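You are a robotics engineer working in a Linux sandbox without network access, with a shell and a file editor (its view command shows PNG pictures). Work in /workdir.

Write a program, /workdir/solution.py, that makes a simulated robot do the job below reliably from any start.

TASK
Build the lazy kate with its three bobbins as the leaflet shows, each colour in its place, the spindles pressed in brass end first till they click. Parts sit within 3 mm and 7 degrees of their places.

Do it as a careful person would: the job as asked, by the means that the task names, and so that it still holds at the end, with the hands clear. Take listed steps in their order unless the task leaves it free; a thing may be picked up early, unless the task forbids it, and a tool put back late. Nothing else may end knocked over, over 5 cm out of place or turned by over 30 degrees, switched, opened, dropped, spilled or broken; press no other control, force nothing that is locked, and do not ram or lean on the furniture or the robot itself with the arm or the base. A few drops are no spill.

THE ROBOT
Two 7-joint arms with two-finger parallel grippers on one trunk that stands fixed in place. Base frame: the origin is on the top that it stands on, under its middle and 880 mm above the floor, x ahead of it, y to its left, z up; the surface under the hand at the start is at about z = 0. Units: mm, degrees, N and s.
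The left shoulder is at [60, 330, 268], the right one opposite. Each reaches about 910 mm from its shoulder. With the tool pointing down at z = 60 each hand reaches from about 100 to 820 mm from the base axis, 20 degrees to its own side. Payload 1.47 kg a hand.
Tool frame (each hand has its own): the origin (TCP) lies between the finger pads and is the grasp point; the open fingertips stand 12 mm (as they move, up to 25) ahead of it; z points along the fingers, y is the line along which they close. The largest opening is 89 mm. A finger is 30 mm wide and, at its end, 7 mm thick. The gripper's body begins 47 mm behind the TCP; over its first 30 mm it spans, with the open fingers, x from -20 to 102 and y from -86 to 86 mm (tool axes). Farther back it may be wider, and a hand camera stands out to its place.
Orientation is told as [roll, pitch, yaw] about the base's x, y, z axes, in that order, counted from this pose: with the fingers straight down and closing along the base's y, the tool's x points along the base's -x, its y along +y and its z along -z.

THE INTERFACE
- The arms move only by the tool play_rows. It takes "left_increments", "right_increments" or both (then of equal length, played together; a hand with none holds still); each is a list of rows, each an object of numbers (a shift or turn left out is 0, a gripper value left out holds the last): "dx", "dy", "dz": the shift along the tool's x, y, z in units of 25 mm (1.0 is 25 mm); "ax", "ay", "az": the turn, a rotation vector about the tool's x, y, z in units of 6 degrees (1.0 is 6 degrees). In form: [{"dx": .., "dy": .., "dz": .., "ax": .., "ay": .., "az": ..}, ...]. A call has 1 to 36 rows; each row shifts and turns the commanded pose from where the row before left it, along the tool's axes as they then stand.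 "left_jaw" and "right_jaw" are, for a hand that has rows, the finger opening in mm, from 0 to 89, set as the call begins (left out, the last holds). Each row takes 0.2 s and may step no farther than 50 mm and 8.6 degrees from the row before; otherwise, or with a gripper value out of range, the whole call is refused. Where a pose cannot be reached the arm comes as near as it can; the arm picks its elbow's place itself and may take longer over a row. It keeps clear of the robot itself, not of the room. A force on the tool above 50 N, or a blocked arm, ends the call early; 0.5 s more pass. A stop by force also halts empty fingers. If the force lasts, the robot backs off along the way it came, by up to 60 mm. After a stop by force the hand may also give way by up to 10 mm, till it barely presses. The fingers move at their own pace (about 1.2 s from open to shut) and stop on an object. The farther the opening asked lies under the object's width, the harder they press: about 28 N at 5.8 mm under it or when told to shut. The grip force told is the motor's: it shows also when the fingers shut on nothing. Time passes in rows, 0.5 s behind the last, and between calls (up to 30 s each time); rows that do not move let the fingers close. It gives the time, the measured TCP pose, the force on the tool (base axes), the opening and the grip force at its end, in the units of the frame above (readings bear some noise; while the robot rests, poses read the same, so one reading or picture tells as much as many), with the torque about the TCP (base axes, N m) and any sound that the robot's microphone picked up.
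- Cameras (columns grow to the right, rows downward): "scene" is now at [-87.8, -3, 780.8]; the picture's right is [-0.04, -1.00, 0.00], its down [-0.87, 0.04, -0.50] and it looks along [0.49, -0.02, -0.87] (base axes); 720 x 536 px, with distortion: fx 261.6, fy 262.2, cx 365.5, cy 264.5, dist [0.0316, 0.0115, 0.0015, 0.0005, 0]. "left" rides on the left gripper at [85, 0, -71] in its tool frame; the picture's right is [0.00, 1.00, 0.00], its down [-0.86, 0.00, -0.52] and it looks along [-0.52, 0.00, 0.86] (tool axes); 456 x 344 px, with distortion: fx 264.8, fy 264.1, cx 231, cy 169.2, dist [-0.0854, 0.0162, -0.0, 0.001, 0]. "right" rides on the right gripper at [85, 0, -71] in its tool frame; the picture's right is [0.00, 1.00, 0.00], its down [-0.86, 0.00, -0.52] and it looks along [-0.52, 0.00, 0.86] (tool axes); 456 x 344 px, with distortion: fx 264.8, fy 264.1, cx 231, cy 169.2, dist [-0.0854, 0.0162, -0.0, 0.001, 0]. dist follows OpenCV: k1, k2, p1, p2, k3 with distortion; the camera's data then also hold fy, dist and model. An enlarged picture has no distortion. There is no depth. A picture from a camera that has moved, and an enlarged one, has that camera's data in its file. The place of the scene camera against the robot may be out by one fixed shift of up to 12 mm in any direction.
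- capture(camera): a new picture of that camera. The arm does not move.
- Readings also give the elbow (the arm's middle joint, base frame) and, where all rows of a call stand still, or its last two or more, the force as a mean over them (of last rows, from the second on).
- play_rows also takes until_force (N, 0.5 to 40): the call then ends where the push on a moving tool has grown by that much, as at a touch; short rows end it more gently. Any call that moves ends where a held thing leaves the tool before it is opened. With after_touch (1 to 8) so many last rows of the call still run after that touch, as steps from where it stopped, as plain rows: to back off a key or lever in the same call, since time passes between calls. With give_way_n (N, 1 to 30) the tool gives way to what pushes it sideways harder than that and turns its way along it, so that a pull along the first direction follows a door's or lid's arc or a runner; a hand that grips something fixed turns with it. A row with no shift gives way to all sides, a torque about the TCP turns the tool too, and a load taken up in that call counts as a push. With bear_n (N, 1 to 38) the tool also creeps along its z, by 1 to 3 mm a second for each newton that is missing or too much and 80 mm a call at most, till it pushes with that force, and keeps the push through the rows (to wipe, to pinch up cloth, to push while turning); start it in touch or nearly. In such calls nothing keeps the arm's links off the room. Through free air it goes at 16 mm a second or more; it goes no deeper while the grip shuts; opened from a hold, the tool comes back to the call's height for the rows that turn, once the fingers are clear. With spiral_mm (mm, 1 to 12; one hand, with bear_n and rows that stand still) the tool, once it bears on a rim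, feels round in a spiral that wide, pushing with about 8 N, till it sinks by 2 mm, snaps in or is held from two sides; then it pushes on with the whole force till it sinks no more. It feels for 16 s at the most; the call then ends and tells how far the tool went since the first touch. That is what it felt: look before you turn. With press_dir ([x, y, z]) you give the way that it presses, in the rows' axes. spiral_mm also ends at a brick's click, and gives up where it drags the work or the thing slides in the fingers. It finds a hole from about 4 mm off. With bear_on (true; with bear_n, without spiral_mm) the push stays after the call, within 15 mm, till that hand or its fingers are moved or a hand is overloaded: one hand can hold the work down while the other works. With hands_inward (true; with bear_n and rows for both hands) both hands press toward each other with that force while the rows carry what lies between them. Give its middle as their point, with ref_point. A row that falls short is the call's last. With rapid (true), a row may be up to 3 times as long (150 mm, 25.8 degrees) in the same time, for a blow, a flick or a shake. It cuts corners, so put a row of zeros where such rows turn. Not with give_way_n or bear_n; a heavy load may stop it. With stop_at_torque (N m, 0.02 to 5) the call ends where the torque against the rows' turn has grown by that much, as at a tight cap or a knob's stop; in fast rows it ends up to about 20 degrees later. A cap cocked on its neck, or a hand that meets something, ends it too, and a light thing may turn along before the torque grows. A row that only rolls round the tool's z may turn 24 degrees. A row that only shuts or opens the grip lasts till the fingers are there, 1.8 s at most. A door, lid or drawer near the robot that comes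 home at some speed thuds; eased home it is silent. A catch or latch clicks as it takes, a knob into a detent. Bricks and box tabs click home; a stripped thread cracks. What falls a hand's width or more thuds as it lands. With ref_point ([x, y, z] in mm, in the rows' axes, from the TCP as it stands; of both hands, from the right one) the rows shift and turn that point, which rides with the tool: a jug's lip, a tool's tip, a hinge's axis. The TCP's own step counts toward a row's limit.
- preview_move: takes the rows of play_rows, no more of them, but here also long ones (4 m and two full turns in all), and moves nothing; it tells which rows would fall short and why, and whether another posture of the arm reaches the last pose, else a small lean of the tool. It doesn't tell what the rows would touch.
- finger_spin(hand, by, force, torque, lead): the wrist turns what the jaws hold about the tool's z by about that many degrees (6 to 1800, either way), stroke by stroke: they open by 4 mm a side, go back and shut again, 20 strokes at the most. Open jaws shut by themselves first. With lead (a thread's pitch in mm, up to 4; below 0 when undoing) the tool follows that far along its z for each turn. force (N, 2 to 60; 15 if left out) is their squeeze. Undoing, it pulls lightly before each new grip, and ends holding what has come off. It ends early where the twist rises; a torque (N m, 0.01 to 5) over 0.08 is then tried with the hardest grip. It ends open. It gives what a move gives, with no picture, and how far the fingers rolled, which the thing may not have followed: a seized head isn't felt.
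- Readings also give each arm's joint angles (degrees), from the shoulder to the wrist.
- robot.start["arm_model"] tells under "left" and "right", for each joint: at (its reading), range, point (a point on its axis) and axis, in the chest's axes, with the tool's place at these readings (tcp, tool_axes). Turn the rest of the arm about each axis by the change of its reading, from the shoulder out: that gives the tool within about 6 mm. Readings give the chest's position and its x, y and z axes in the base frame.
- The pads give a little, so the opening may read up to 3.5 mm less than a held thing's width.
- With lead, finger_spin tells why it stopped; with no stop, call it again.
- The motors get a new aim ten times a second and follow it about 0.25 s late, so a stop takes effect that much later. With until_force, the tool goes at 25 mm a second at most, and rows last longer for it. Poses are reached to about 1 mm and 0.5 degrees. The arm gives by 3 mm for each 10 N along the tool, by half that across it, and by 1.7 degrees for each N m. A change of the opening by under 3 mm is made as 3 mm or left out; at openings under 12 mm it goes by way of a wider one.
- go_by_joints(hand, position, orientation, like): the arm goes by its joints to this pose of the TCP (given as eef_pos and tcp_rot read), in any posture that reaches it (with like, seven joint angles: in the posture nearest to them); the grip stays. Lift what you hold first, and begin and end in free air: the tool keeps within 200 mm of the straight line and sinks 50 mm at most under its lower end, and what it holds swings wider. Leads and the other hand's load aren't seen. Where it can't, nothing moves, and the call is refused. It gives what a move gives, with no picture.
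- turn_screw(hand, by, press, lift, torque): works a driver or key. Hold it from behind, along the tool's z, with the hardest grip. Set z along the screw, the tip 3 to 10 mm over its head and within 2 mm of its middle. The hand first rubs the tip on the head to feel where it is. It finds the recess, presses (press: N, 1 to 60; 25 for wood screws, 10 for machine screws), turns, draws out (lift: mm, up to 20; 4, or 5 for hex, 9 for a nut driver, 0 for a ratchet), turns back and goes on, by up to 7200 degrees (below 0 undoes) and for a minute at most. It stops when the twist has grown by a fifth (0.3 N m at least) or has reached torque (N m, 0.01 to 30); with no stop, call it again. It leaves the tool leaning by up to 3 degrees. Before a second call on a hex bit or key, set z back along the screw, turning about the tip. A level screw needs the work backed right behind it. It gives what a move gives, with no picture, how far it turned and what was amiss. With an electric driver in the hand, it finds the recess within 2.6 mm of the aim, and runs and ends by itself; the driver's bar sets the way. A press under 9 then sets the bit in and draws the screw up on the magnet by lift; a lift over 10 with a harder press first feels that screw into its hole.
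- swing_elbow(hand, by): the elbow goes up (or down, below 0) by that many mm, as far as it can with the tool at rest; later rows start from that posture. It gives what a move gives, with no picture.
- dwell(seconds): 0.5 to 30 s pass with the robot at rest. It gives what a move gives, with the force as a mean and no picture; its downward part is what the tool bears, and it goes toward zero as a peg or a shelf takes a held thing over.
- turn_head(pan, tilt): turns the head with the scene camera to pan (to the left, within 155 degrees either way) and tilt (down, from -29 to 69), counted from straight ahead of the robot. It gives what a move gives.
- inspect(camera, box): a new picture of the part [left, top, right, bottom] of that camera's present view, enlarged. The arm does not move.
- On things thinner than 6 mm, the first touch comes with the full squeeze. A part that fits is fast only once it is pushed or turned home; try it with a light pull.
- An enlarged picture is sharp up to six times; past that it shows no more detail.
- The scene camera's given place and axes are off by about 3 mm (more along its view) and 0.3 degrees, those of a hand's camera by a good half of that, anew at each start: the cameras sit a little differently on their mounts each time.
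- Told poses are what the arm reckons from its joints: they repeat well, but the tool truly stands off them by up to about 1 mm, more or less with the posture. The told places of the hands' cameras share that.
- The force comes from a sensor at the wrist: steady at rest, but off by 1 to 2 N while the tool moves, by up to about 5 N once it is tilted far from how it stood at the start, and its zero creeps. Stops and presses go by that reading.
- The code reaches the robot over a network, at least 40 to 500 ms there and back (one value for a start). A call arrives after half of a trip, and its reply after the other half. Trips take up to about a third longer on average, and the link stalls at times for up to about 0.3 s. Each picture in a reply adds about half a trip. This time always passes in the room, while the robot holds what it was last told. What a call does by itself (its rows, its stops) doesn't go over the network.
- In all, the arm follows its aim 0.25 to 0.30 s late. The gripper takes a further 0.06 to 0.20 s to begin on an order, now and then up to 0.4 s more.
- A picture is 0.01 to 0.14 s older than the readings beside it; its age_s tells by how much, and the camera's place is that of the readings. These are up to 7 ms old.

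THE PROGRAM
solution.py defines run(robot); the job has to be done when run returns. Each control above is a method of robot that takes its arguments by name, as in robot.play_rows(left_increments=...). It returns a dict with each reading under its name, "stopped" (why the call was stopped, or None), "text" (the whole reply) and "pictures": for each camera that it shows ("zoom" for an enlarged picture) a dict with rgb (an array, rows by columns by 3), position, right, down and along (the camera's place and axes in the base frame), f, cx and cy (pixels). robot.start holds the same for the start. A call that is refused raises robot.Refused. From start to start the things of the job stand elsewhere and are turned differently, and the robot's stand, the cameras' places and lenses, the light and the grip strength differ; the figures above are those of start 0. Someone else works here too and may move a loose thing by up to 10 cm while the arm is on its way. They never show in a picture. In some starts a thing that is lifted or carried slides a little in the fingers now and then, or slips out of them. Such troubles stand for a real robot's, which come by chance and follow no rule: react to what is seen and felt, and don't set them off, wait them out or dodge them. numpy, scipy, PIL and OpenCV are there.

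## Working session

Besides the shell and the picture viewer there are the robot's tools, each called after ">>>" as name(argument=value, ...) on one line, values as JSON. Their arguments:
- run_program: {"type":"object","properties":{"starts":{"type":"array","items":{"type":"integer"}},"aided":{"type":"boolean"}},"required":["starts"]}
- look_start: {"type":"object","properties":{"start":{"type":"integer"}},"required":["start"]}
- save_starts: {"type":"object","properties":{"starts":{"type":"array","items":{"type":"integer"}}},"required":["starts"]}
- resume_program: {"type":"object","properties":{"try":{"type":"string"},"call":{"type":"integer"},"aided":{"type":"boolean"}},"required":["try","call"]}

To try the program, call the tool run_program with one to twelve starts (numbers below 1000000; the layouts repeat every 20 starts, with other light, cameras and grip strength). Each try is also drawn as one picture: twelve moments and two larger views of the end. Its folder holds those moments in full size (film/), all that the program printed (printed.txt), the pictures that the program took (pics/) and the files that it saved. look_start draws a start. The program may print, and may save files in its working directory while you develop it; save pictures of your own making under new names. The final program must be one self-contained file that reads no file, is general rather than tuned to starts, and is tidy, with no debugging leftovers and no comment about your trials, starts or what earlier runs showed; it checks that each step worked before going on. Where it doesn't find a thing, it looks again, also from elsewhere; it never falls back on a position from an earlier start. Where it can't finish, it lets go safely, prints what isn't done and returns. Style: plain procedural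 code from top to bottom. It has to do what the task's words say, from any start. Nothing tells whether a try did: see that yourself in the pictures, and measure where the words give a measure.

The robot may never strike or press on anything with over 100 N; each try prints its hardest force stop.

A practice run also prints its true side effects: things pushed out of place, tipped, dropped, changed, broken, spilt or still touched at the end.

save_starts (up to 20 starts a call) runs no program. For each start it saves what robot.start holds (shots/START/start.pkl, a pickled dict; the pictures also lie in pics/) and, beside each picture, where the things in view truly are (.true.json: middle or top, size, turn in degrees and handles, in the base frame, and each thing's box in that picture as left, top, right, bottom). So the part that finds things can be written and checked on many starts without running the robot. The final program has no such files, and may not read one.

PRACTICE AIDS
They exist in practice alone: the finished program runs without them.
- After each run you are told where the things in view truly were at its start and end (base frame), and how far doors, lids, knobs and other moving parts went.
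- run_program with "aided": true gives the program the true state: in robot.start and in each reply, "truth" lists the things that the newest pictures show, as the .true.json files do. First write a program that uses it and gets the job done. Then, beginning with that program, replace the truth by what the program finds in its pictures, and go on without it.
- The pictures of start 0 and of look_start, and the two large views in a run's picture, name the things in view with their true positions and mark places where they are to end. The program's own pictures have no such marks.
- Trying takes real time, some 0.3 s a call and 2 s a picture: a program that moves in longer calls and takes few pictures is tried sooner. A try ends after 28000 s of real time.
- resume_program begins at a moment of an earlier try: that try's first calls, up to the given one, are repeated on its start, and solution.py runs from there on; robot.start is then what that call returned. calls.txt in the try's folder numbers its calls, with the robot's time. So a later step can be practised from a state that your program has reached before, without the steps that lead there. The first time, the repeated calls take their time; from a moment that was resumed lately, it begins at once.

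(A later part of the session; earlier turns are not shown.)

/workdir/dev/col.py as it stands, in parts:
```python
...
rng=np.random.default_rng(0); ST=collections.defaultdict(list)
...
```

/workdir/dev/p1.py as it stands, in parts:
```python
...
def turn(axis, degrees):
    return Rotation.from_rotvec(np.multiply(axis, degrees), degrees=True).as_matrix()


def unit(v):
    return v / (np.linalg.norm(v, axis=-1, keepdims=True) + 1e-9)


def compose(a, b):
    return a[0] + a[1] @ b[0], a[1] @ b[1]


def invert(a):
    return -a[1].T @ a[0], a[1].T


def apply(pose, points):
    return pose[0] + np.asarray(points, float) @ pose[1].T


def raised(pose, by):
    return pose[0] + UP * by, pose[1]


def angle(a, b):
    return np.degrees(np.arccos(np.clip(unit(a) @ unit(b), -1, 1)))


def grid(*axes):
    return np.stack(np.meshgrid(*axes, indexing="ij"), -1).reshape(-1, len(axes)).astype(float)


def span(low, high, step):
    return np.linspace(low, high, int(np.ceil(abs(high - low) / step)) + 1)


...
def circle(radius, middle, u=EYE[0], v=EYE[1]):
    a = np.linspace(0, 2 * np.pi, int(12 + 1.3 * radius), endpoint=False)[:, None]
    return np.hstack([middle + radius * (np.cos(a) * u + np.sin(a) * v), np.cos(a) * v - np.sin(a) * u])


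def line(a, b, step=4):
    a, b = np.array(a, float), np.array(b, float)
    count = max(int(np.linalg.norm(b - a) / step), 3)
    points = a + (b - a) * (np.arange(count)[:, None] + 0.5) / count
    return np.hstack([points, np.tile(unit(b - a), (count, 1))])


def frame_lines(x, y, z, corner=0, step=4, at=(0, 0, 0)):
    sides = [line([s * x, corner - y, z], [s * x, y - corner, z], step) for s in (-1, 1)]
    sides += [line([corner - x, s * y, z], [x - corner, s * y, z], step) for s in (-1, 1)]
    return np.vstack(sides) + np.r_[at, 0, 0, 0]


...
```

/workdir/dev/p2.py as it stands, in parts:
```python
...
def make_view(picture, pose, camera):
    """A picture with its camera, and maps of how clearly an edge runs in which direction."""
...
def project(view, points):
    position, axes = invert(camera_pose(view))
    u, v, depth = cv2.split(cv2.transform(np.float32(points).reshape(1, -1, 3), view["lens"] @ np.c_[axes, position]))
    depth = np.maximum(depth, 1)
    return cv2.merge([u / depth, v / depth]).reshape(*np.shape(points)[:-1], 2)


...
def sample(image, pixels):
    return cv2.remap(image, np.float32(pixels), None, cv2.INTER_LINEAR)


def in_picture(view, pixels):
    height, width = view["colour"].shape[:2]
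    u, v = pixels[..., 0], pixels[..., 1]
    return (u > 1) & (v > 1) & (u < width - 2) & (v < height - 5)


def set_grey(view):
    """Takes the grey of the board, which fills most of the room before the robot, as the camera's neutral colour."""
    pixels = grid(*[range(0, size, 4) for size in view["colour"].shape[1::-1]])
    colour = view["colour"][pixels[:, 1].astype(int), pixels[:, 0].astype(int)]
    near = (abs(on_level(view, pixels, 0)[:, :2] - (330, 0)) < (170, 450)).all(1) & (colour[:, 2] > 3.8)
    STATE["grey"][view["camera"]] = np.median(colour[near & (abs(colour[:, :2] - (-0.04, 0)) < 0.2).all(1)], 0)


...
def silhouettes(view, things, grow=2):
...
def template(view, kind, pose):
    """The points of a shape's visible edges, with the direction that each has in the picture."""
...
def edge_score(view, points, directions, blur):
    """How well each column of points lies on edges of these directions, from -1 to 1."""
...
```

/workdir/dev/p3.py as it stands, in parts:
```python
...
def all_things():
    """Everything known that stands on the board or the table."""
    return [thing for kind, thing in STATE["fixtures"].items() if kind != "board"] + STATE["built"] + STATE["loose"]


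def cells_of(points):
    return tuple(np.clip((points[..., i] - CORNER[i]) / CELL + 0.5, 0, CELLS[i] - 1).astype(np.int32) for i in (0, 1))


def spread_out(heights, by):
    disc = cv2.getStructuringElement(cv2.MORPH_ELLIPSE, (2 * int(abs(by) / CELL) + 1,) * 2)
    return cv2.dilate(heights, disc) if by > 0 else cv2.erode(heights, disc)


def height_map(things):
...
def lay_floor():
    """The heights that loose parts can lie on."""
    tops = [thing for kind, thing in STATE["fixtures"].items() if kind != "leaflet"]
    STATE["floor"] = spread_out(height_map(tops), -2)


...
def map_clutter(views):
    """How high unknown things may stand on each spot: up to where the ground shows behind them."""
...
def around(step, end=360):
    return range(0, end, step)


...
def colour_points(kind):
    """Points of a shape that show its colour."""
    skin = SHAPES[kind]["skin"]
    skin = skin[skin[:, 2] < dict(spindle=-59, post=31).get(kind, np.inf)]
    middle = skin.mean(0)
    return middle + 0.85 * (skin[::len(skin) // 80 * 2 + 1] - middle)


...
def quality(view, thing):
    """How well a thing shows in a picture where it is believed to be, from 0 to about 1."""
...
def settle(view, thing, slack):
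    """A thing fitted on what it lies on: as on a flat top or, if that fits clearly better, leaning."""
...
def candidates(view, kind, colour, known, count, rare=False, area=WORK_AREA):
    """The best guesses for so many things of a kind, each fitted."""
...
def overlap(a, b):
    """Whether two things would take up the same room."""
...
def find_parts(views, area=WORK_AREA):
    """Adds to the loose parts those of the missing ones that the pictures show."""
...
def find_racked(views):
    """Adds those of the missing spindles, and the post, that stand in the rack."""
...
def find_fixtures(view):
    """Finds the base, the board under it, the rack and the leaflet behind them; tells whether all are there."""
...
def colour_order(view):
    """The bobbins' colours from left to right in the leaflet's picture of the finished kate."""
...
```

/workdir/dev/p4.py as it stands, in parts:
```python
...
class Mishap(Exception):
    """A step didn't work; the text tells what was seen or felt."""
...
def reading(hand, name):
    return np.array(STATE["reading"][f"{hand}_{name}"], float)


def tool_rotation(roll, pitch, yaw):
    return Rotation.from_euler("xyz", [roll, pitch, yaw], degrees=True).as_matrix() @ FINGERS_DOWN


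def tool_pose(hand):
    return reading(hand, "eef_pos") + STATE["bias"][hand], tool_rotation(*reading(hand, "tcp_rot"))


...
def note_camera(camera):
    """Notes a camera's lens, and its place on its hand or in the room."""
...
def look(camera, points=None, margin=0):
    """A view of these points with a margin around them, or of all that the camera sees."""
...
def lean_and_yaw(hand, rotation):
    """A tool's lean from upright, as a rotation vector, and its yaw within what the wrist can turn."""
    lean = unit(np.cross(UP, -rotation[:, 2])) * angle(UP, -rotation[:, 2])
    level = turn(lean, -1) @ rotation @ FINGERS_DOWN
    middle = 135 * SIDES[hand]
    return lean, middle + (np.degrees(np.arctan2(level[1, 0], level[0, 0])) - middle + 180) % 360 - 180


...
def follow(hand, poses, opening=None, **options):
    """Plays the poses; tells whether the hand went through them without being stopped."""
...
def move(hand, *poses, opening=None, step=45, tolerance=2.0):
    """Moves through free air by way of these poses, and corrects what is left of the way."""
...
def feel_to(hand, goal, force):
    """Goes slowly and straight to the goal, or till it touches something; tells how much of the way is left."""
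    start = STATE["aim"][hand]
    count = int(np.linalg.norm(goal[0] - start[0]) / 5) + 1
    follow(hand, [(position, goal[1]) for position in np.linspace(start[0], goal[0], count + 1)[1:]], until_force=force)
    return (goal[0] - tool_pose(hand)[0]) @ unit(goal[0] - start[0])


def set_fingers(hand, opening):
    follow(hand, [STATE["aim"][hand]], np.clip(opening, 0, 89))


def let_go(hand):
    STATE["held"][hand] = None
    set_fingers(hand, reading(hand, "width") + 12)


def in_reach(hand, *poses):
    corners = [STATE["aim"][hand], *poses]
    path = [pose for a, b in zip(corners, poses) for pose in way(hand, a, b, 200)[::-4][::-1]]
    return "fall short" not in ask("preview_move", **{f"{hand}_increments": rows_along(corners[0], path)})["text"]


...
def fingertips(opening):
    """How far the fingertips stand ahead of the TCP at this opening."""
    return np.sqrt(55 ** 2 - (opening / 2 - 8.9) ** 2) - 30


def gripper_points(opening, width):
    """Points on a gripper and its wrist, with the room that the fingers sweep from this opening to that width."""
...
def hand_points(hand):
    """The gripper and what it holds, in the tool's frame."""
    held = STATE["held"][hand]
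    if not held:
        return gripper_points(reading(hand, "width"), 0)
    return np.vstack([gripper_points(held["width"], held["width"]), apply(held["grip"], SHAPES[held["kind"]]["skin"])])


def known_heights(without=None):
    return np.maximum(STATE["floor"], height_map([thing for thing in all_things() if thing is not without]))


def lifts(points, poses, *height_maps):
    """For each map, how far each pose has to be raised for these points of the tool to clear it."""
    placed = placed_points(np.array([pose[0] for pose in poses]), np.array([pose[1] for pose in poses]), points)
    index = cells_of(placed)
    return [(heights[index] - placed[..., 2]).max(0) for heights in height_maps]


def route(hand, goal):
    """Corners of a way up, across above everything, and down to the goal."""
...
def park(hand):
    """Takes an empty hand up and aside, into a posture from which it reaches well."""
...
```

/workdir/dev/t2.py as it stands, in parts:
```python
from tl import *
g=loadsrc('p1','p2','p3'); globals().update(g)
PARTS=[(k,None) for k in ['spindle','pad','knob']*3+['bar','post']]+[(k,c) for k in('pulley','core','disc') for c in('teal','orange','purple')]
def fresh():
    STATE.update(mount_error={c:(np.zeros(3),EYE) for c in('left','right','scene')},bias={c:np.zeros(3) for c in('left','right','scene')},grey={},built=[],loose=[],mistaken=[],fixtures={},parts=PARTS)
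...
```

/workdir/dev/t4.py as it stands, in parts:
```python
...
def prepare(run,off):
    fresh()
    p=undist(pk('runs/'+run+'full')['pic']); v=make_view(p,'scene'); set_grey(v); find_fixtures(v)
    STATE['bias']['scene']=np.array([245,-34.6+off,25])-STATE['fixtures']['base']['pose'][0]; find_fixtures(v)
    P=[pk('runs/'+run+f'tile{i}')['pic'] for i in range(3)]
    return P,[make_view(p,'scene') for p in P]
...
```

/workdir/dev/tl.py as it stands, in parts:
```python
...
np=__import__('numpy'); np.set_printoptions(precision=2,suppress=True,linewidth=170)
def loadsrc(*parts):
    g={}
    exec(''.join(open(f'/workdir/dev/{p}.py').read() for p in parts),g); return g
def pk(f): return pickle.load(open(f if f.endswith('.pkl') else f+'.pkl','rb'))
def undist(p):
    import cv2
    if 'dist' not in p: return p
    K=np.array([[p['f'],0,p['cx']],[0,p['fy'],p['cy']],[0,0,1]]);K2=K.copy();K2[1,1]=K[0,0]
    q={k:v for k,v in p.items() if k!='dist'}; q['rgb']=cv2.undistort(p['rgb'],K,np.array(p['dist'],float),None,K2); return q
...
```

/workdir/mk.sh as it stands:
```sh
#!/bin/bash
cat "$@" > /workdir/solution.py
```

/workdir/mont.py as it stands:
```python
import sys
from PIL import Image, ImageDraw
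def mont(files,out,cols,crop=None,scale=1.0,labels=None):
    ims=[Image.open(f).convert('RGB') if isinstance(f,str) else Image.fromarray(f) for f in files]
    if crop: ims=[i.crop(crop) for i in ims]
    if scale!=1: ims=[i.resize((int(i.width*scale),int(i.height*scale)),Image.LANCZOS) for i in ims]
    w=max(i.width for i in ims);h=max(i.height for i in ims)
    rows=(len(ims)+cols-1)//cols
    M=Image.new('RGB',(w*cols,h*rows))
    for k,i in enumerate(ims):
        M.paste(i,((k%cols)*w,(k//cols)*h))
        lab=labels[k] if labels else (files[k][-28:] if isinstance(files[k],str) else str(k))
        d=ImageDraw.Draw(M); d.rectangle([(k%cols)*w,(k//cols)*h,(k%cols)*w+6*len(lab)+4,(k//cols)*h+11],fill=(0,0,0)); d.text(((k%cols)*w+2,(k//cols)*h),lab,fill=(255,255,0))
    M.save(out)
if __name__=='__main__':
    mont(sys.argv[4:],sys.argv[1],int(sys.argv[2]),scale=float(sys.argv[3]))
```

```bash
cd /workdir && cat > dev/p5.py <<'EOF'


# ---------------------------------------------------------------- getting to know the room

def calibrate(hand):
    """Corrects a hand camera's mount from three looks at the base; gives the base's pose as this hand finds it."""
    base, marks, sightings = STATE["fixtures"]["base"]["pose"], SHAPES["base"]["edges"][:, :3], []
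    for yaw in (0, 80, 160):
        move(hand, *route(hand, (base[0] + UP * 150, tool_rotation(0, 0, yaw * SIDES[hand]))), opening=89)
        view = look(hand)
        if yaw == 0:
            set_grey(view)
        pose, _ = fit([view], "base", base, [8, 8, 0, 0, 0, 1])
        pose, score = fit([view], "base", pose, [1.5, 1.5, 2, 0.4, 0.4, 0.3])
        pixels = project(view, apply(pose, marks))
        if score > 0.25:
            sightings.append((view, in_picture(view, pixels), pixels))
    if len(sightings) < 2:
        raise Mishap(f"the {hand} hand's camera doesn't see the base")

    def misses(values):
        STATE["mount_error"][hand] = values[:3], turn(values[3:6], 1)
        guess = base[0] + (*values[6:8], 0), turn(UP, values[8]) @ base[1]
        return guess, np.concatenate([(project(view, apply(guess, marks)) - pixels)[shown].ravel()
                                      for view, shown, pixels in sightings])

    usual, start = np.array([2, 2, 2, 0.2, 0.2, 0.2, 20, 20, 3]), misses(np.zeros(9))[1]
    slopes = np.array([misses(change)[1] - start for change in np.diag(usual / 4)]).T * 4
    return misses(-usual * np.linalg.solve(slopes.T @ slopes + 15 * np.eye(9), slopes.T @ start))[0]


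def see_fixtures():
    """Finds the fixtures with the head camera, turning the head if need be."""
    for pan, tilt in ((0, 58), (0, 50), (15, 60), (-15, 60)):
        ask("turn_head", pan=pan, tilt=tilt)
        note_camera("scene")
        view = look("scene", grid((100, 680), (-600, 600), (0, 200)))
        set_grey(view)
        if find_fixtures(view):
            return view
    raise Mishap("the base, the rack or the leaflet isn't to be seen")


def learn_room():
    """Finds the fixtures, brings all cameras into agreement on the base, and reads the leaflet's colour order."""
    for hand in SIDES:
        note_camera(hand)
        park(hand)
    view = see_fixtures()
    found = {"scene": STATE["fixtures"]["base"]["pose"]}
    for hand in SIDES:
        found[hand] = calibrate(hand)
        park(hand)
    base = (found["left"][0] + found["right"][0]) / 2, Rotation.from_matrix([found[h][1] for h in SIDES]).mean().as_matrix()
    STATE["bias"] = {camera: base[0] - pose[0] for camera, pose in found.items()}
    STATE["aim"] = {hand: tool_pose(hand) for hand in SIDES}
    if not find_fixtures(view):
        see_fixtures()
    STATE["fixtures"]["base"]["pose"] = base
    lay_floor()
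    leaflet = STATE["fixtures"]["leaflet"]
    for margin in (10, 60):
        order = colour_order(look("scene", apply(leaflet["pose"], SHAPES["leaflet"]["skin"]), margin))
        if order:
            return order
    raise Mishap("the leaflet's colours can't be read")


def still_there(views, thing):
    """Whether the pictures show a loose part where it was, or what is built hides that place."""
    for view in views:
        pixels = project(view, apply(thing["pose"], colour_points(thing["kind"])))
        if in_picture(view, pixels).mean() > 0.7:
            if quality(view, thing) > 0.35 or refit(view, thing, 2.5)["quality"] > 0.3:
                return True
            if sample(np.float32(silhouettes(view, STATE["built"])), pixels[None]).mean() > 0.3:
                return True
    return False


def survey():
    """Brings the loose parts and the clutter up to date from the head camera, with the hands aside."""
    for hand in SIDES:
        park(hand)
    middle = STATE["fixtures"]["board"]["pose"][0][1]
    views = [look("scene", grid((130, 620), (middle + y - 215, middle + y + 215), [0])) for y in (430, 0, -430)]
    STATE["loose"] = [thing for thing in STATE["loose"] if still_there(views, thing)]
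    find_racked(views)
    find_parts(views)
    map_clutter(views)


def parts_for(job):
    return [thing for thing in STATE["loose"] if (thing["kind"], thing["colour"]) == (job["kind"], job["colour"])]


def search_with_hands(job):
    """Looks for a job's part with the hand cameras, where the head camera may not see it."""
    STATE["mistaken"] = []
    for x, y, yaw in ((380, 0, 170), (330, 130, 90), (300, 380, 90), (480, 300, 60), (220, 520, 90)):
        for hand, side in SIDES.items():
            pose = np.array([x, y * side, 270.0]), tool_rotation(0, 0, yaw * side)
            park(OTHER[hand])
            if in_reach(hand, *route(hand, pose)):
                move(hand, *route(hand, pose), opening=89)
                find_parts([look(hand)])
            if parts_for(job):
                return


# ---------------------------------------------------------------- taking a part

RODS = ("spindle", "core", "post")
SYMMETRIC = ("pad", "core", "bar")
GRIP_HEIGHTS = dict(spindle=36, core=36, post=17.5, knob=1.5)  # along a part's axis, as it is put on
LYING_GRIP_HEIGHTS = dict(spindle=-14, core=-17, post=-36)  # these leave room for the other hand
SLANTS = dict(post=-20)  # leaning the hand keeps it clear of the knobs
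HOVER = 70


def slant_of(grip):
    """By how much a held part's top leans toward the hand's camera."""
    return np.degrees(np.arctan2(grip[0, 2], -grip[2, 2]))


def needs_other_hand(kind, slant):
    return abs(slant) > 120 or (kind in RODS and abs(slant) > 52)


def slant_cost(kind, slant):
    """How awkward it is to put on a part that is held at this slant."""
    if abs(slant) <= 36:
        return abs(slant - SLANTS.get(kind, 0)) * (1 if kind in SLANTS else 0.25)
    if kind in RODS:
        return 20 + 0.25 * abs(slant + 90) if -125 < slant < -55 else np.inf
    if kind in ("pulley", "disc") and abs(slant) > 150:
        return 20 + 0.25 * (180 - abs(slant))
    return 0.25 * slant if 0 < slant < 82 and kind != "bar" else np.inf


def grip_at(kind, rotation):
    """The grip on a part that is so turned in the tool's frame, with its width and the depth of the fingers' bite."""
    skin = SHAPES[kind]["skin"]
    lying = kind in RODS and needs_other_hand(kind, slant_of(rotation))
    point = UP * (LYING_GRIP_HEIGHTS if lying else GRIP_HEIGHTS).get(kind, 0)
    near = (skin[abs(skin[:, 2] - point[2]) < 12] - point) @ rotation.T
    width = 2 * near[:, 1].max()
    thickness = (abs(rotation[2, 2]) > 0.7) * (SHAPES[kind]["half"] + point[2]) or near[:, 2].max()
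    bite = min(thickness - 1, fingertips(width))
    return (UP * (fingertips(width) - bite) - rotation @ point, rotation), width, bite


def possible_grips(thing):
    """Ways to hold a part from above as it lies, each with a cost."""
    kind, (position, rotation) = thing["kind"], thing["pose"]
    level = np.degrees(np.arctan2(rotation[2, 1], rotation[2, 0]))
    spins = dict(bar=(90, 270), post=around(90)).get(kind, level + np.array(around(10)))
    for closing in (rotation @ turn(UP, spin)[:, 1] for spin in spins):
        if abs(closing[2]) > 0.4:
            continue
        for pitch in range(-30, 31, 10):
            along = turn(closing, pitch) @ unit(closing * closing[2] - UP)
            tool = np.c_[np.cross(closing, along), closing, along]
            for own in [rotation] + [rotation @ turn(EYE[0], 180)] * (kind in SYMMETRIC):
                cost = slant_cost(kind, slant_of(tool.T @ own)) + 0.05 * abs(pitch) + 20 * abs(closing[2])
                if cost < np.inf:
                    grip, width, bite = grip_at(kind, tool.T @ own)
                    cost += 30 * (kind == "post" and width < 17)
                    for shift in (0, -8, 8):
                        pose = compose((position, own), invert((grip[0] + (shift, 0, 0), grip[1])))
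                        yield dict(pose=pose, part=(position, own), width=width, bite=bite, cost=cost + 0.6 * abs(shift))


def grip_plans(thing):
    """The grips for which there is room, for either hand, the best first."""
    grips, plans = list(possible_grips(thing)), []
    known = known_heights(without=thing)
    maps = spread_out(known, 2), spread_out(known, 9), spread_out(STATE["clutter"], 4)
    for width in {round(grip["width"]) for grip in grips}:
        group = [grip for grip in grips if round(grip["width"]) == width]
        for spare in (16, 8):
            needs = lifts(gripper_points(width + spare, width), [grip["pose"] for grip in group], *maps)
            for grip, hard, near, unknown in zip(group, *needs):
                rise = max(hard + 1, 0)
                if rise < max(0.55 * grip["bite"], 1.5 if thing["kind"] == "spindle" else 3):
                    cost = 2 * rise + 0.6 * np.clip(near - rise, 0, 15) + 0.5 * np.clip(unknown - rise, 0, 100) - spare
                    plans += [dict(grip, pose=raised(grip["pose"], rise), opening=width + spare, hand=hand,
                                   cost=grip["cost"] + cost + hand_cost(hand, grip["pose"])) for hand in SIDES]
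    for plan in plans:
        plan["cost"] += 25 * sum(is_like(plan, failed) for failed in thing.get("failed", []))
    return sorted(plans, key=lambda plan: plan["cost"])


def hand_cost(hand, pose):
    """How much a hand has to cross over, turn its wrist or be woken for a pose."""
    yaw, now = (lean_and_yaw(hand, rotation)[1] * SIDES[hand] for rotation in (pose[1], STATE["aim"][hand][1]))
    crossing = max(-SIDES[hand] * pose[0][1], 0)
    return (0.06 * crossing + 0.025 * abs(yaw - 60) + 0.02 * abs(yaw - now) + 4 * STATE["parked"][hand]
            + 1000 * (not -25 < yaw < 285))


def is_like(plan, other):
    return plan["hand"] == other["hand"] and angle(plan["pose"][1][:, 0], other["pose"][1][:, 0]) < 28


def is_close(pose, other):
    shift, twist = compose(invert(pose), other)
    return np.linalg.norm(shift) < 18 and Rotation.from_matrix(twist).magnitude() < 0.3


def first_in_reach(plans, above):
    """The best plan whose pose the hand reaches from that far above."""
    refused = []
    for plan in plans:
        if len(refused) < 14 and not any(is_like(plan, other) for other in refused):
            hand, hover = plan["hand"], raised(plan["pose"], above)
            park(OTHER[hand])
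            if is_close(STATE["aim"][hand], hover) or in_reach(hand, *route(hand, hover), plan["pose"]):
                return plan
            refused.append(plan)
    raise Mishap("the hand finds no room or doesn't reach")


def refit(view, thing, slack):
    if not thing.get("racked"):
        return settle(view, thing, slack)
    pose, score = fit([view], thing["kind"], thing["pose"], [slack, slack, 0, 0.7, 0.7, 0], stiffness=0.01)
    return dict(thing, pose=pose, quality=score)


def look_closely(hand, thing):
    """Finds a part anew with the hand's camera: at its place, else anywhere in view."""
    kind, colour = thing["kind"], thing["colour"]
    others = [other for other in all_things() if other is not thing]
    known = [other for other in others if other["kind"] != "base" or kind == "bar"]
    view = look(hand, apply(thing["pose"], SHAPES[kind]["skin"]), 22)
    found = [refit(view, thing, 2 if thing.get("racked") else 4)]
    for wide, rare, enough in ((False, False, 0.45), (True, False, 0.4), (True, True, 0.3)):
        if not thing.get("racked"):
            view = look(hand) if wide and not rare else view
            found += [guess for guess in candidates(view, kind, colour, known, 1, rare)
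                      if not any(overlap(guess, other) for other in others)]
        best = max(found, key=lambda guess: guess["quality"])
        if best["quality"] > (0.2 if thing.get("racked") else enough):
            return thing.update(pose=best["pose"], quality=best["quality"])
    thing["doubts"] = thing.get("doubts", 0) + 1
    if thing["doubts"] > 1:
        forget(thing)
        STATE["mistaken"].append(thing)
    raise Mishap(f"the {kind} isn't where it was")


def forget(thing):
    STATE["loose"] = [other for other in STATE["loose"] if other is not thing]


def close_on(hand, thing, pose, width):
    """Shuts the fingers on a part that lies in this pose; tells whether they hold it."""
    set_fingers(hand, width - 8)
    if not -5 < reading(hand, "width") - width < 4:
        return False
    STATE["held"][hand] = dict(kind=thing["kind"], colour=thing["colour"], width=width,
                               grip=compose(invert(tool_pose(hand)), pose))
    return True


def take(thing):
    """Picks a loose part up; gives the hand that holds it."""
    for looks in range(4):
        plan = first_in_reach(grip_plans(thing), HOVER)
        hand, hover = plan["hand"], raised(plan["pose"], HOVER)
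        if looks and is_close(STATE["aim"][hand], hover):
            break
        move(hand, *route(hand, hover), opening=plan["opening"])
        try:
            look_closely(hand, thing)
        except Mishap:
            thing.setdefault("failed", []).append(plan)
            raise
    else:
        raise Mishap(f"the {thing['kind']} is seen differently from each side")
    move(hand, hover, opening=plan["opening"], tolerance=1.5)
    left = feel_to(hand, plan["pose"], 5)
    if left > 1:
        follow(hand, [raised(tool_pose(hand), 0.7)])
    held = left < 4 and close_on(hand, thing, plan["part"], plan["width"])
    if not held:
        thing.setdefault("failed", []).append(plan)
        set_fingers(hand, plan["opening"])
    else:
        forget(thing)
    move(hand, hover, step=20, tolerance=np.inf)
    if not held:
        raise Mishap(f"the fingers didn't get the {thing['kind']}")
    return hand


def check_grip(hand, *also):
    """Finds in a picture how the held part now sits in the fingers; gives its pose."""
    held, tool = STATE["held"][hand], tool_pose(hand)
    kind, pose = held["kind"], compose(tool, held["grip"])
    view = look(hand, np.vstack([apply(pose, SHAPES[kind]["skin"]), *also]), 14)
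    roll, pitch = dict(spindle=(0.6, 1.2), post=(0.6, 1.5), bar=(1, 1.5), core=(0.7, 2)).get(kind, (1.5, 4))
    spread = np.array([2, 0.6, 3, roll, pitch, 0.6 if "box" in SHAPES[kind] or abs(held["grip"][1][0, 2]) > 0.5 else 0])
    fits = [fit([view], kind, pose, spread, tool[1], stiffness=0.006)]
    if fits[0][1] < 0.55:
        for shift, twist in (((0, 0, 7), 0), ((0, 0, -7), 0), ((7, 0, 0), 0), ((-7, 0, 0), 0), ((0, 0, 0), 3), ((0, 0, 0), -3)):
            start = pose[0] + tool[1] @ shift, turn(tool[1][:, 1], twist * pitch) @ pose[1]
            other, score = fit([view], kind, start, spread, tool[1], stiffness=0.004)
            fits.append((other, score - 0.04))
    pose, score = max(fits, key=lambda one: one[1])
    if score > 0.2:
        held["grip"] = compose(invert(tool), pose)
    return compose(tool, held["grip"])


def hand_over(giver):
    """Passes a part that lies or is upside down in the fingers to the other hand, which takes it by its top."""
    taker, side, held = OTHER[giver], SIDES[giver], STATE["held"][giver]
    kind, meeting = held["kind"], np.array([370.0, 0, 330])
    if kind in RODS:
        giving, taking = tool_rotation(0, -45, -90 * side), tool_rotation(0, 45, -90 * side)
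    else:
        giving, taking = tool_rotation(0, 89, 90 * side), tool_rotation(89 * side, 0, 0)
    axis, wanted = giving @ held["grip"][1][:, 2], -taking[:, 2]
    giving = turn(unit(np.cross(axis, wanted)), angle(axis, wanted)) @ giving
    move(giver, *route(giver, (meeting - giving @ held["grip"][0], giving)), step=35)
    part = check_grip(giver)
    grip, width, _ = grip_at(kind, turn(EYE[1], 180 - SLANTS.get(kind, 0)))
    poses = [compose((part[0], part[1] @ turn(UP, spin)), invert(grip)) for spin in around(180 if kind == "post" else 2)]
    pose = max(poses, key=lambda one: np.trace(one[1].T @ taking))
    move(taker, *route(taker, compose(pose, (-60 * UP, EYE))), opening=width + 20)
    taken = feel_to(taker, pose, 7) < 5 and close_on(taker, held, part, width)
    leaver = giver if taken else taker
    let_go(leaver)
    move(leaver, compose(STATE["aim"][leaver], (-110 * UP, EYE)), step=25, tolerance=np.inf)
    park(leaver)
    if not taken:
        raise Mishap(f"the {taker} hand didn't get the {kind} from the other")
    return taker


def put_down(hand):
    """Lays what a hand holds on the freest spot on its side of the board."""
    held = STATE["held"][hand]
    spots = grid(span(240, 400, 10), SIDES[hand] * span(120, 380, 10), [0])
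    heights = spread_out(np.maximum(known_heights(), STATE["clutter"]), 45)
    spot = spots[np.argmin((heights + 0.3 * spread_out(heights, 45))[cells_of(spots)])]
    rotation = tool_rotation(0, 0, 60 * SIDES[hand])
    pose = raised((spot, rotation), lifts(hand_points(hand), [(spot, rotation)], STATE["floor"])[0][0])
    move(hand, *route(hand, raised(pose, HOVER)))
    feel_to(hand, raised(pose, -4), 4)
    let_go(hand)
    move(hand, raised(pose, HOVER + SHAPES[held["kind"]]["half"]), step=20, tolerance=np.inf)


# ---------------------------------------------------------------- putting a part on

# The leaflet's steps in their order, with the height of each part's middle over the base's.
STEPS = dict(spindle=75, pad=17, pulley=29, core=72, disc=112.5, bar=130, knob=148.5, post=55.5)
INTO_BASE = ("spindle", "post")
NUDGES = [(0, 0, 0), (0, 0, 0), (0, 0, 0), (1.3, 0, 0), (-1.3, 0, 0), (0, 1.3, 0), (0, -1.3, 0)]


def list_jobs(order):
    base, jobs = STATE["fixtures"]["base"]["pose"], []
    for kind, height in STEPS.items():
        for place, colour in zip(dict(bar=HOLES[1:2], post=[MORTISE]).get(kind, HOLES), order):
            jobs.append(dict(kind=kind, colour=colour if kind in ("pulley", "core", "disc") else None,
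                             pose=(apply(base, place + UP * height), base[1])))
    return jobs


def entry_height(job):
    """How far above its place a part is as it meets its hole or its spindle's tip."""
    top = 13 if job["kind"] in INTO_BASE else STEPS["spindle"] + SHAPES["spindle"]["half"]
    return top - STEPS[job["kind"]] + SHAPES[job["kind"]]["half"]


def placing_plans(hand, job):
    """The hand's poses that would put the held part in its place, and how far above that it has to let go."""
    held, kind = STATE["held"][hand], job["kind"]
    spins = around(180) if "box" in SHAPES[kind] else twist_in_hand(hand, job) + np.array(around(10))
    poses = [compose((job["pose"][0], job["pose"][1] @ turn(UP, spin)), invert(held["grip"])) for spin in spins]
    around_it = [thing for thing in all_things() if np.linalg.norm((thing["pose"][0] - job["pose"][0])[:2]) > 5]
    maps = spread_out(known_heights(), 2), spread_out(np.maximum(height_map(around_it), STATE["clutter"]), 9)
    hard, near = lifts(gripper_points(held["width"] + 12, held["width"]), poses, *maps)
    rises = np.maximum(hard + 1.5, 0)
    plans = [dict(hand=hand, pose=raised(pose, rise), rise=rise,
                  cost=0.5 * rise + 0.5 * np.clip(crowding - rise, 0, 25) + hand_cost(hand, pose))
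             for pose, rise, crowding in zip(poses, rises, near) if rise < entry_height(job) - 9]
    return sorted(plans, key=lambda plan: plan["cost"])


def twist_in_hand(hand, job):
    """The turn about its axis at which the held part would be put on if the hand kept its yaw."""
    rotation = job["pose"][1].T @ STATE["aim"][hand][1] @ STATE["held"][hand]["grip"][1]
    return np.degrees(np.arctan2(rotation[1, 0] - rotation[0, 1], rotation[0, 0] + rotation[1, 1]))


def sight_hole(hand, job, touching):
    """Sees the held part's end and its hole in one close picture; gives how far off the hole seems from there."""
    held, tool, base = STATE["held"][hand], tool_pose(hand), STATE["fixtures"]["base"]["pose"]
    kind, pose = held["kind"], compose(tool, held["grip"])
    foot = -UP * SHAPES[kind]["half"]
    hole, end = apply(job["pose"], foot + UP * entry_height(job)), apply(pose, foot)
    view = look(hand, [hole, end], 16)
    if touching:
        pose = raised(pose, hole[2] - end[2])
    pose, score = fit([view], kind, pose, [1.5, 1.5, 0, 0, 0, 0], stiffness=0.004)
    if score > 0.1:
        held["grip"] = compose(invert(tool), pose)
    seen, score = fit([view], "base", base, [1, 1, 0, 0, 0, 0], stiffness=0.01)
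    return (seen[0] - base[0]) * (score > 0.05)


def thread(hand, job):
    """Lowers the held part onto its spindle or into its hole, trying anew where it doesn't go in."""
    kind, entry = job["kind"], entry_height(job)
    above, foot = entry + (18 if kind in INTO_BASE else 10), -UP * SHAPES[kind]["half"]
    plan = first_in_reach(placing_plans(hand, job), above)
    move(hand, *route(hand, raised(plan["pose"], above - plan["rise"])), step=40)
    offset, touched = np.zeros(3), False
    for nudge in NUDGES:
        if not touched:
            check_grip(hand)
        if kind in INTO_BASE and not touched:
            plan = placing_plans(hand, job)[0]
            move(hand, raised(plan["pose"], above - plan["rise"]))
            offset = sight_hole(hand, job, False)
        plans = [plan for plan in placing_plans(hand, job) if is_like(plan, dict(hand=hand, pose=STATE["aim"][hand]))]
        if not plans:
            break
        goal, rise = (plans[0]["pose"][0] + offset + nudge, plans[0]["pose"][1]), plans[0]["rise"]
        move(hand, raised(goal, entry + 6 - rise), step=15, tolerance=0.6 if kind in INTO_BASE + ("bar",) else 1)
        feel_to(hand, raised(goal, -1.5), 4 if kind == "spindle" else 7)
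        pose = check_grip(hand)
        off = apply(pose, foot) - apply(job["pose"], foot)
        if off[2] < entry - 7 and np.linalg.norm(off[:2]) < 4.5 and angle(pose[1][:, 2], UP) < (3 if kind == "bar" else 12):
            if kind != "spindle" or press_in(hand, goal):
                return
        touched = kind in INTO_BASE and abs(off[2] - entry) < 4 and not touched
        if touched:
            sight_hole(hand, job, True)
        move(hand, raised(STATE["aim"][hand], above - min(off[2], entry)), step=15)
    raise Mishap(f"the {kind} doesn't go in")


def press_in(hand, line):
    """Presses the held spindle down in short steps, keeping the hand on this line; tells whether it is fast."""
    STATE["heard"], rest = "", reading(hand, "contact_force")[2]
    for _ in range(16):
        (position, rotation), aim = tool_pose(hand), STATE["aim"][hand]
        twist = Rotation.from_matrix(line[1] @ rotation.T).as_rotvec(degrees=True)
        step = 0.8 * (line[0] - position) * (1, 1, 0) - 2.5 * UP
        if not follow(hand, [(aim[0] + step, turn(twist, 0.6) @ aim[1])]):
            break
        if "snap" in STATE["heard"] or "click" in STATE["heard"] or reading(hand, "contact_force")[2] - rest > 30:
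            break
    follow(hand, [tool_pose(hand)])
    if "snap" in STATE["heard"] or "click" in STATE["heard"]:
        return True
    return feel_to(hand, raised(STATE["aim"][hand], 12), 3.5) > 4


def seen_height(hand, job):
    """How far above its place the hand's camera sees a job's part, or None if it isn't there at all."""
    kind, skin = job["kind"], SHAPES[job["kind"]]["skin"]
    rises = span(0, entry_height(job), 1.5)
    view = look(hand, np.vstack([apply(raised(job["pose"], rise), skin) for rise in rises[[0, -1]]]), 8)
    thing = dict(job, racked=kind == "spindle")
    scores = [quality(view, dict(thing, pose=raised(job["pose"], rise))) - 0.0005 * rise for rise in rises]
    fits = [fit([view], kind, raised(job["pose"], rise), [0.7, 0.7, 2, 0, 0, 0], stiffness=0.02)[0]
            for rise in (0, rises[np.argmax(scores)])]
    scores = [quality(view, dict(thing, pose=pose)) + bonus for pose, bonus in zip(fits, (0.04, 0))]
    return (fits[np.argmax(scores)][0] - job["pose"][0])[2] if max(scores) > (0.2 if kind == "spindle" else 0.3) else None


def push_down(hand, job):
    """Pushes a part that hangs on its spindle down with the fingertips; tells whether it is felt to be home."""
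    rotation = tool_rotation(0, 0, lean_and_yaw(hand, STATE["aim"][hand][1])[1])
    top = job["pose"][0] + UP * (SHAPES[job["kind"]]["half"] + fingertips(13))
    goal = raised((top, rotation), max(lifts(gripper_points(13, 13), [(top, rotation)], known_heights())[0][0] + 2, 0))
    above = raised((top, rotation), entry_height(job) + 15)
    move(hand, *route(hand, above), opening=0 if job["kind"] == "knob" else 13)
    feel_to(hand, raised(goal, -1), 8)
    home = tool_pose(hand)[0][2] < top[2] + 2
    move(hand, above, step=20, tolerance=np.inf)
    return home


def put_on(hand, job):
    """Puts the held part in its place and makes sure that it is there."""
    kind, slipped = job["kind"], False
    try:
        thread(hand, job)
        let_go(hand)
    except Mishap as mishap:
        if STATE["held"][hand]:
            raise
        print(mishap)
        slipped = True
        set_fingers(hand, 70)
    rotation = STATE["aim"][hand][1]
    upright = tool_rotation(0, 0, lean_and_yaw(hand, rotation)[1]) if rotation[2, 2] > -0.8 else rotation
    move(hand, raised(STATE["aim"][hand], max(228 - STATE["aim"][hand][0][2], 30)), step=25, tolerance=np.inf)
    if slipped or upright is not rotation:
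        move(hand, *route(hand, (job["pose"][0] * (1, 1, 0) + UP * 235, upright)))
    for _ in range(3):
        height = seen_height(hand, job)
        if height is None:
            break
        if kind in INTO_BASE and (height > 4 or slipped and kind == "spindle"):
            STATE["loose"].append(dict(job, pose=raised(job["pose"], height), racked=True))
            break
        if height < 3 or kind in INTO_BASE or push_down(hand, job):
            return STATE["built"].append(job)
    raise Mishap(f"the {kind} isn't in its place")


# ---------------------------------------------------------------- the whole job

def free_hands():
    """Lays down whatever is held and takes both hands aside."""
    for hand in sorted(SIDES, key=lambda one: STATE["held"][one] is not None):
        try:
            if STATE["held"][hand]:
                put_down(hand)
            park(hand)
        except Mishap as mishap:
            print(mishap)


def build_in(job):
    """Does one job, looking round and beginning anew after each mishap; tells whether it is done."""
    for _ in range(7):
        try:
            if not parts_for(job):
                search_with_hands(job)
            if not parts_for(job):
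                raise Mishap(f"no {job['kind']} is to be found")
            parts = parts_for(job)
            hand = take(min(parts, key=lambda thing: 1000 * len(thing.get("failed", []))
                            + np.linalg.norm(thing["pose"][0] - job["pose"][0])))
            if needs_other_hand(job["kind"], slant_of(STATE["held"][hand]["grip"][1])):
                hand = hand_over(hand)
            put_on(hand, job)
            return True
        except Mishap as mishap:
            print(mishap)
            free_hands()
            survey()
    return False


def run(robot):
    cameras = (*SIDES, "scene")
    STATE.update(robot=robot, reading=robot.start, heard="", cameras={}, grey={}, fixtures={}, built=[], loose=[],
                 mistaken=[], clutter=np.zeros(CELLS, np.float32), bias={camera: np.zeros(3) for camera in cameras},
                 mount_error={camera: (np.zeros(3), EYE) for camera in cameras},
                 held=dict.fromkeys(SIDES), parked=dict.fromkeys(SIDES, False))
    STATE["aim"] = {hand: tool_pose(hand) for hand in SIDES}
    left_to_do = ["all"]
    try:
        jobs = list_jobs(learn_room())
        STATE["parts"] = [(job["kind"], job["colour"]) for job in jobs]
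        left_to_do = [f"{colour or ''} {kind}".strip() for kind, colour in STATE["parts"]]
        survey()
        for job in jobs:
            if not build_in(job):
                break
            left_to_do.pop(0)
    except (Mishap, robot.Refused) as mishap:
        print(mishap)
    free_hands()
    print("Not built in: " + ", ".join(left_to_do) if left_to_do else "The lazy kate is built.")
EOF
python3 - <<'EOF'
s=open('/workdir/dev/tl.py').read()
s+='''
def mkview(g,p,cam='scene'):
    p=undist(p); return g['make_view'](p,g['picture_pose'](p),cam)
'''
open('/workdir/dev/tl.py','w').write(s)
import re
for f in ('t2','t4'):
    s=open(f'/workdir/dev/{f}.py').read()
    s=s.replace("loadsrc('p1','p2','p3')","loadsrc('p1','p2','p3','p4','p5')").replace("make_view(","mkview(g,")
    open(f'/workdir/dev/{f}.py','w').write(s)
EOF
cat > dev/t5.py <<'EOF'
from t4 import *
# calibration offline
for st in (41,42,43,44):
  fresh(); STATE.update(held=dict.fromkeys(SIDES))
  v=mkview(g,pk(f'runs/014_start{st}/a_full')['pic']); set_grey(v); find_fixtures(v)
  for h in SIDES:
    it=iter(range(3)); g['look']=lambda hand:mkview(g,pk(f'runs/014_start{st}/cal_{h}{next(it)}')['pic'],h)
    g['move']=lambda *a,**k:0; g['route']=lambda *a:[]
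    f0=g['fit']; L=[]
    def f1(*a,**k):
        r=f0(*a,**k); L.append(r); return r
    g['fit']=f1; t=time.time(); b=g['calibrate'](h); g['fit']=f0
    m=STATE['mount_error'][h]; ax=np.array([[0,1,0],[-.857,0,-.516],[-.516,0,.857]]).T
    print(st,h,b[0],Rotation.from_matrix(b[1]).as_rotvec(degrees=True)[2].round(2),'mount(tool)',ax@m[0],Rotation.from_matrix(m[1]).as_rotvec(degrees=True),[round(float(x[1]),2) for x in L[1::2]],round(time.time()-t,1),STATE['grey'][h])
    out=[]
    for i in range(3):
        v=mkview(g,pk(f'runs/014_start{st}/cal_{h}{i}')['pic'],h); out.append(fit([v],'base',b,[1,1,1,0,0,0])[0][0]-b[0])
    print('     residual',*out)
EOF
python3 dev/t5.py
```

```text
41 left [245.53 -35.12  25.  ] -0.07 mount(tool) [-1.66  0.91 -2.81] [ 0.01 -0.08 -0.07] [0.52, 0.44, 0.56] 0.2 [-0.01 -0.04  4.83]
     residual [ 0.45  0.18 -1.05] [-0.13  0.62 -1.94] [-1.43  0.08 -1.42]
41 right [244.44 -34.98  25.  ] 0.21 mount(tool) [ 0.8  -0.21 -1.36] [0.13 0.03 0.02] [0.51, 0.46, 0.56] 0.2 [ 0.03 -0.04  4.67]
     residual [ 0.42 -0.42 -1.18] [-0.06 -0.53 -1.23] [-0.64  0.21 -0.65]
42 left [245.75 -35.98  25.  ] -0.12 mount(tool) [-1.32  0.52 -0.12] [ 0.11 -0.04 -0.03] [0.51, 0.42, 0.54] 0.2 [-0.05  0.    4.94]
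     residual [-0.13  0.11 -0.78] [-0.49  0.91 -2.28] [-1.53  0.04 -0.85]
42 right [244.79 -35.51  25.  ] 0.11 mount(tool) [-1.58  0.35  2.1 ] [ 0.15 -0.01 -0.  ] [0.51, 0.47, 0.55] 0.2 [-0.05 -0.    4.98]
     residual [-0.12 -0.44 -0.93] [-0.43 -0.35 -0.84] [-1.07  0.01 -0.9 ]
43 left [244.04 -84.22  25.  ] -0.1 mount(tool) [-0.05  0.91 -1.96] [ 0.17 -0.   -0.02] [0.53, 0.44, 0.57] 0.2 [-0.08  0.03  4.84]
     residual [-0.18  0.22 -0.46] [ 0.08  0.16 -0.86] [-0.66  0.48 -0.16]
43 right [245.2  -83.74  25.  ] -0.06 mount(tool) [-0.24 -1.41 -2.15] [ 0.03 -0.11 -0.05] [0.54, 0.46, 0.56] 0.2 [-0.07  0.05  4.85]
     residual [ 0.19 -0.27 -0.49] [-0.49 -0.7  -2.25] [-0.94 -0.09 -0.82]
44 left [245.48 -34.29  25.  ] -0.09 mount(tool) [-1.95  0.89  2.57] [0.17 0.04 0.01] [0.51, 0.44, 0.53] 0.2 [-0.05  0.01  4.75]
     residual [-0.23  0.43 -1.14] [-0.4   0.45 -1.74] [-1.01  0.23 -0.67]
44 right [245.63 -34.97  25.  ] 0.05 mount(tool) [-2.76  0.87  2.67] [ 0.14 -0.02 -0.01] [0.52, 0.44, 0.54] 0.2 [-0.08  0.05  4.83]
     residual [-0.38 -0.35 -0.5 ] [-0.47 -0.04 -1.11] [-0.8  -0.02 -0.55]
```

```bash
cd /workdir && cat > dev/t6.py <<'EOF'
from t4 import *
full=SHAPES['base']['edges']
marks=np.vstack([frame_lines(7.4,10.4,13,0,2,MORTISE)]+[circle(4.3,h+UP*13) for h in HOLES])
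res={}
for st in (41,42,43,44):
  fresh(); off=-50*(st==43)
  for h in SIDES:
    for i in range(3):
        v=mkview(g,pk(f'runs/014_start{st}/cal_{h}{i}')['pic'],h)
        SHAPES['base']['edges']=full
        b,_=fit([v],'base',(np.array([245,-34.6+off,25]),EYE),[4,4,0,0,0,1]); b,_=fit([v],'base',b,[1.5,1.5,2,0,0,.3])
        SHAPES['base']['edges']=marks[-51:]
        b2,s=fit([v],'base',b,[.7,.7,1.5,0,0,.3])
        res.setdefault('dz',[]).append((b2[0]-b[0])[2])
        def scan(name,mk,rng):
            sc=[]
            for d in rng:
                SHAPES['base']['edges']=mk(d); pts,dr,ok=template(v,'base',b2)
                sc.append(edge_score(v,apply(b2,pts[ok])[:,None],dr[ok],.2)[0] if ok.sum()>4 else 0)
            if max(sc)>.25: res.setdefault(name,[]).append(rng[np.argmax(sc)])
        R=np.arange(-2.5,2.5,.1)
        scan('front',lambda d:line([-60+d,-110,13.01],[-60+d,110,13.01]),R); scan('back',lambda d:line([60+d,-110,13.01],[60+d,110,13.01]),R)
        scan('left',lambda d:line([-45,125+d,13.01],[45,125+d,13.01]),R); scan('right',lambda d:line([-45,-125+d,13.01],[45,-125+d,13.01]),R)
        scan('mf',lambda d:line([-50.2+d,-9,13],[-50.2+d,9,13],1),R); scan('mb',lambda d:line([-35.4+d,-9,13],[-35.4+d,9,13],1),R)
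        scan('ml',lambda d:line([-49,10.4+d,13],[-37,10.4+d,13],1),R); scan('mr',lambda d:line([-49,-10.4+d,13],[-37,-10.4+d,13],1),R)
        scan('r',lambda d:np.vstack([circle(4.3+d,h+UP*13) for h in HOLES]),R)
for k,x in res.items(): print(k,len(x),np.median(x).round(2),np.array(x).round(1))
EOF
python3 dev/t6.py; python3 -c "
from mont import *
mont(['runs/014_start41/sp0_heldz.png','runs/014_start41/sp1_rim.png','runs/014_start42/sp2_heldz.png'],'m1.png',3)"
```

```text
dz 24 -0.26 [-0.3  0.  -0.1 -0.1 -0.3 -0.4 -0.5  0.  -0.4 -0.1 -0.2 -0.2 -0.2  0.4 -0.4 -0.4 -0.  -0.3 -0.1 -0.4 -0.9 -0.4 -0.2 -0.3]
front 24 -2.5 [-2.5 -2.5 -1.9 -2.5 -2.5 -2.1 -2.5 -2.5 -2.  -2.5 -2.5 -2.  -2.5 -2.5 -2.  -2.5 -2.5 -1.6 -2.5 -2.5 -2.1 -2.5 -2.5 -2. ]
back 24 2.4 [2.4 2.4 2.4 2.4 2.4 2.4 2.4 2.4 2.4 2.4 2.4 2.4 2.4 2.4 2.4 2.4 2.4 2.4 2.4 2.4 2.4 2.4 2.4 2.4]
left 20 0.1 [ 0.3 -0.7 -0.4  0.1  0.2  0.2 -0.2 -0.3  0.2 -0.1  0.4 -0.3  0.   0.6  0.   0.1  0.4  0.1  0.3 -0.1]
right 20 -0.05 [ 0.   0.  -0.1 -0.2  0.4 -0.5 -0.3 -0.1 -0.2  0.   0.2  0.1  0.3  0.   0.1  0.  -0.2 -0.3 -0.4 -0.2]
mf 24 0.65 [1.2 0.3 0.9 0.8 0.4 0.8 0.9 0.3 1.  0.5 0.1 1.  0.6 0.3 0.8 0.6 0.1 1.2 0.7 0.6 1.2 0.6 0.4 1. ]
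mb 24 -0.55 [ 0.  -0.6 -0.7 -0.3 -0.4 -0.7 -0.4 -0.7 -0.8 -0.4 -0.6 -0.8 -0.1 -0.3 -0.5 -0.5 -0.8 -0.4 -0.4 -0.6 -0.9 -0.5 -0.6 -0.9]
ml 24 -0.5 [-0.6 -0.4 -0.4  0.  -0.6 -0.3 -0.5 -0.4 -0.5 -0.5 -0.2 -0.7  0.  -0.5 -0.1 -0.6 -0.7 -0.4 -0.6 -0.8 -0.8 -0.5 -0.5 -0.8]
mr 24 0.55 [0.5 0.6 0.6 1.1 0.2 0.5 0.9 0.7 0.7 1.  0.7 0.4 0.5 0.3 0.6 0.  0.3 0.6 0.5 0.2 0.5 0.5 0.7 0.6]
r 24 -0.8 [-0.8 -0.8 -0.7 -0.7 -0.8 -0.7 -0.9 -0.9 -0.9 -0.9 -1.  -0.8 -0.6 -0.7 -0.6 -0.8 -0.9 -0.8 -0.9 -0.9 -0.9 -0.8 -0.9 -0.8]
```

View /workdir/m1.png

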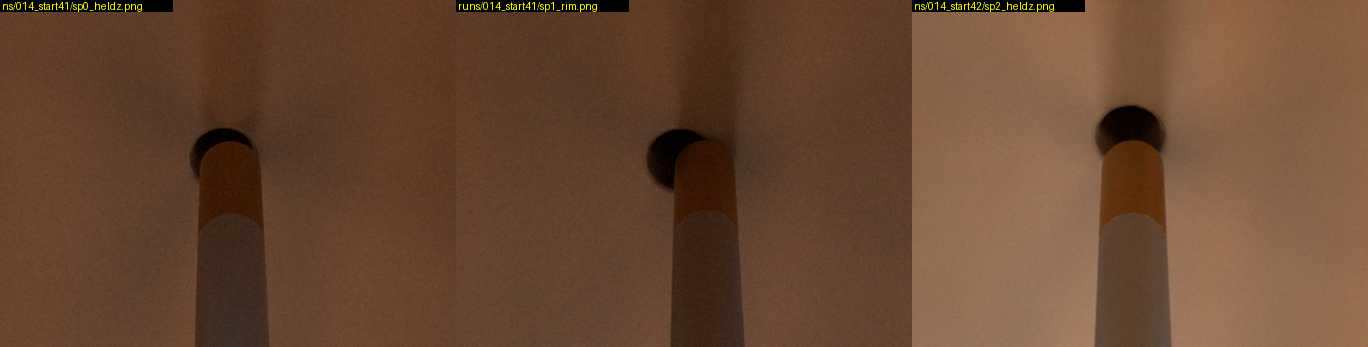

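```bash
cd /workdir && sed -i "s/scan('front',lambda d:line(\[-60+d/scan('front',lambda d:line([-63+d/; s/\[-60+d,110/[-63+d,110/; s/line(\[60+d,-110,13.01\],\[60+d/line([63+d,-110,13.01],[63+d/; s/R=np.arange(-2.5,2.5,.1)/R=np.arange(-4,4,.1)/" dev/t6.py && python3 dev/t6.py | head -3
```

```text
dz 24 -0.26 [-0.3  0.  -0.1 -0.1 -0.3 -0.4 -0.5  0.  -0.4 -0.1 -0.2 -0.2 -0.2  0.4 -0.4 -0.4 -0.  -0.3 -0.1 -0.4 -0.9 -0.4 -0.2 -0.3]
front 24 0.0 [ 0.  -2.5  1.1  0.  -1.4  0.9 -0.2 -2.2  1.  -0.1 -1.5  1.   0.1 -1.8  1.   0.  -2.5  1.4  0.1 -1.9  0.9  0.2 -1.7  1. ]
back 24 0.5 [ 0.5  0.5  0.9  0.2  0.4  1.   0.4  0.6  1.4 -0.1  0.2  1.   0.3  0.4  0.8 -0.3  0.6  0.8 -0.2  0.7  1.   0.   0.4  0.7]
```

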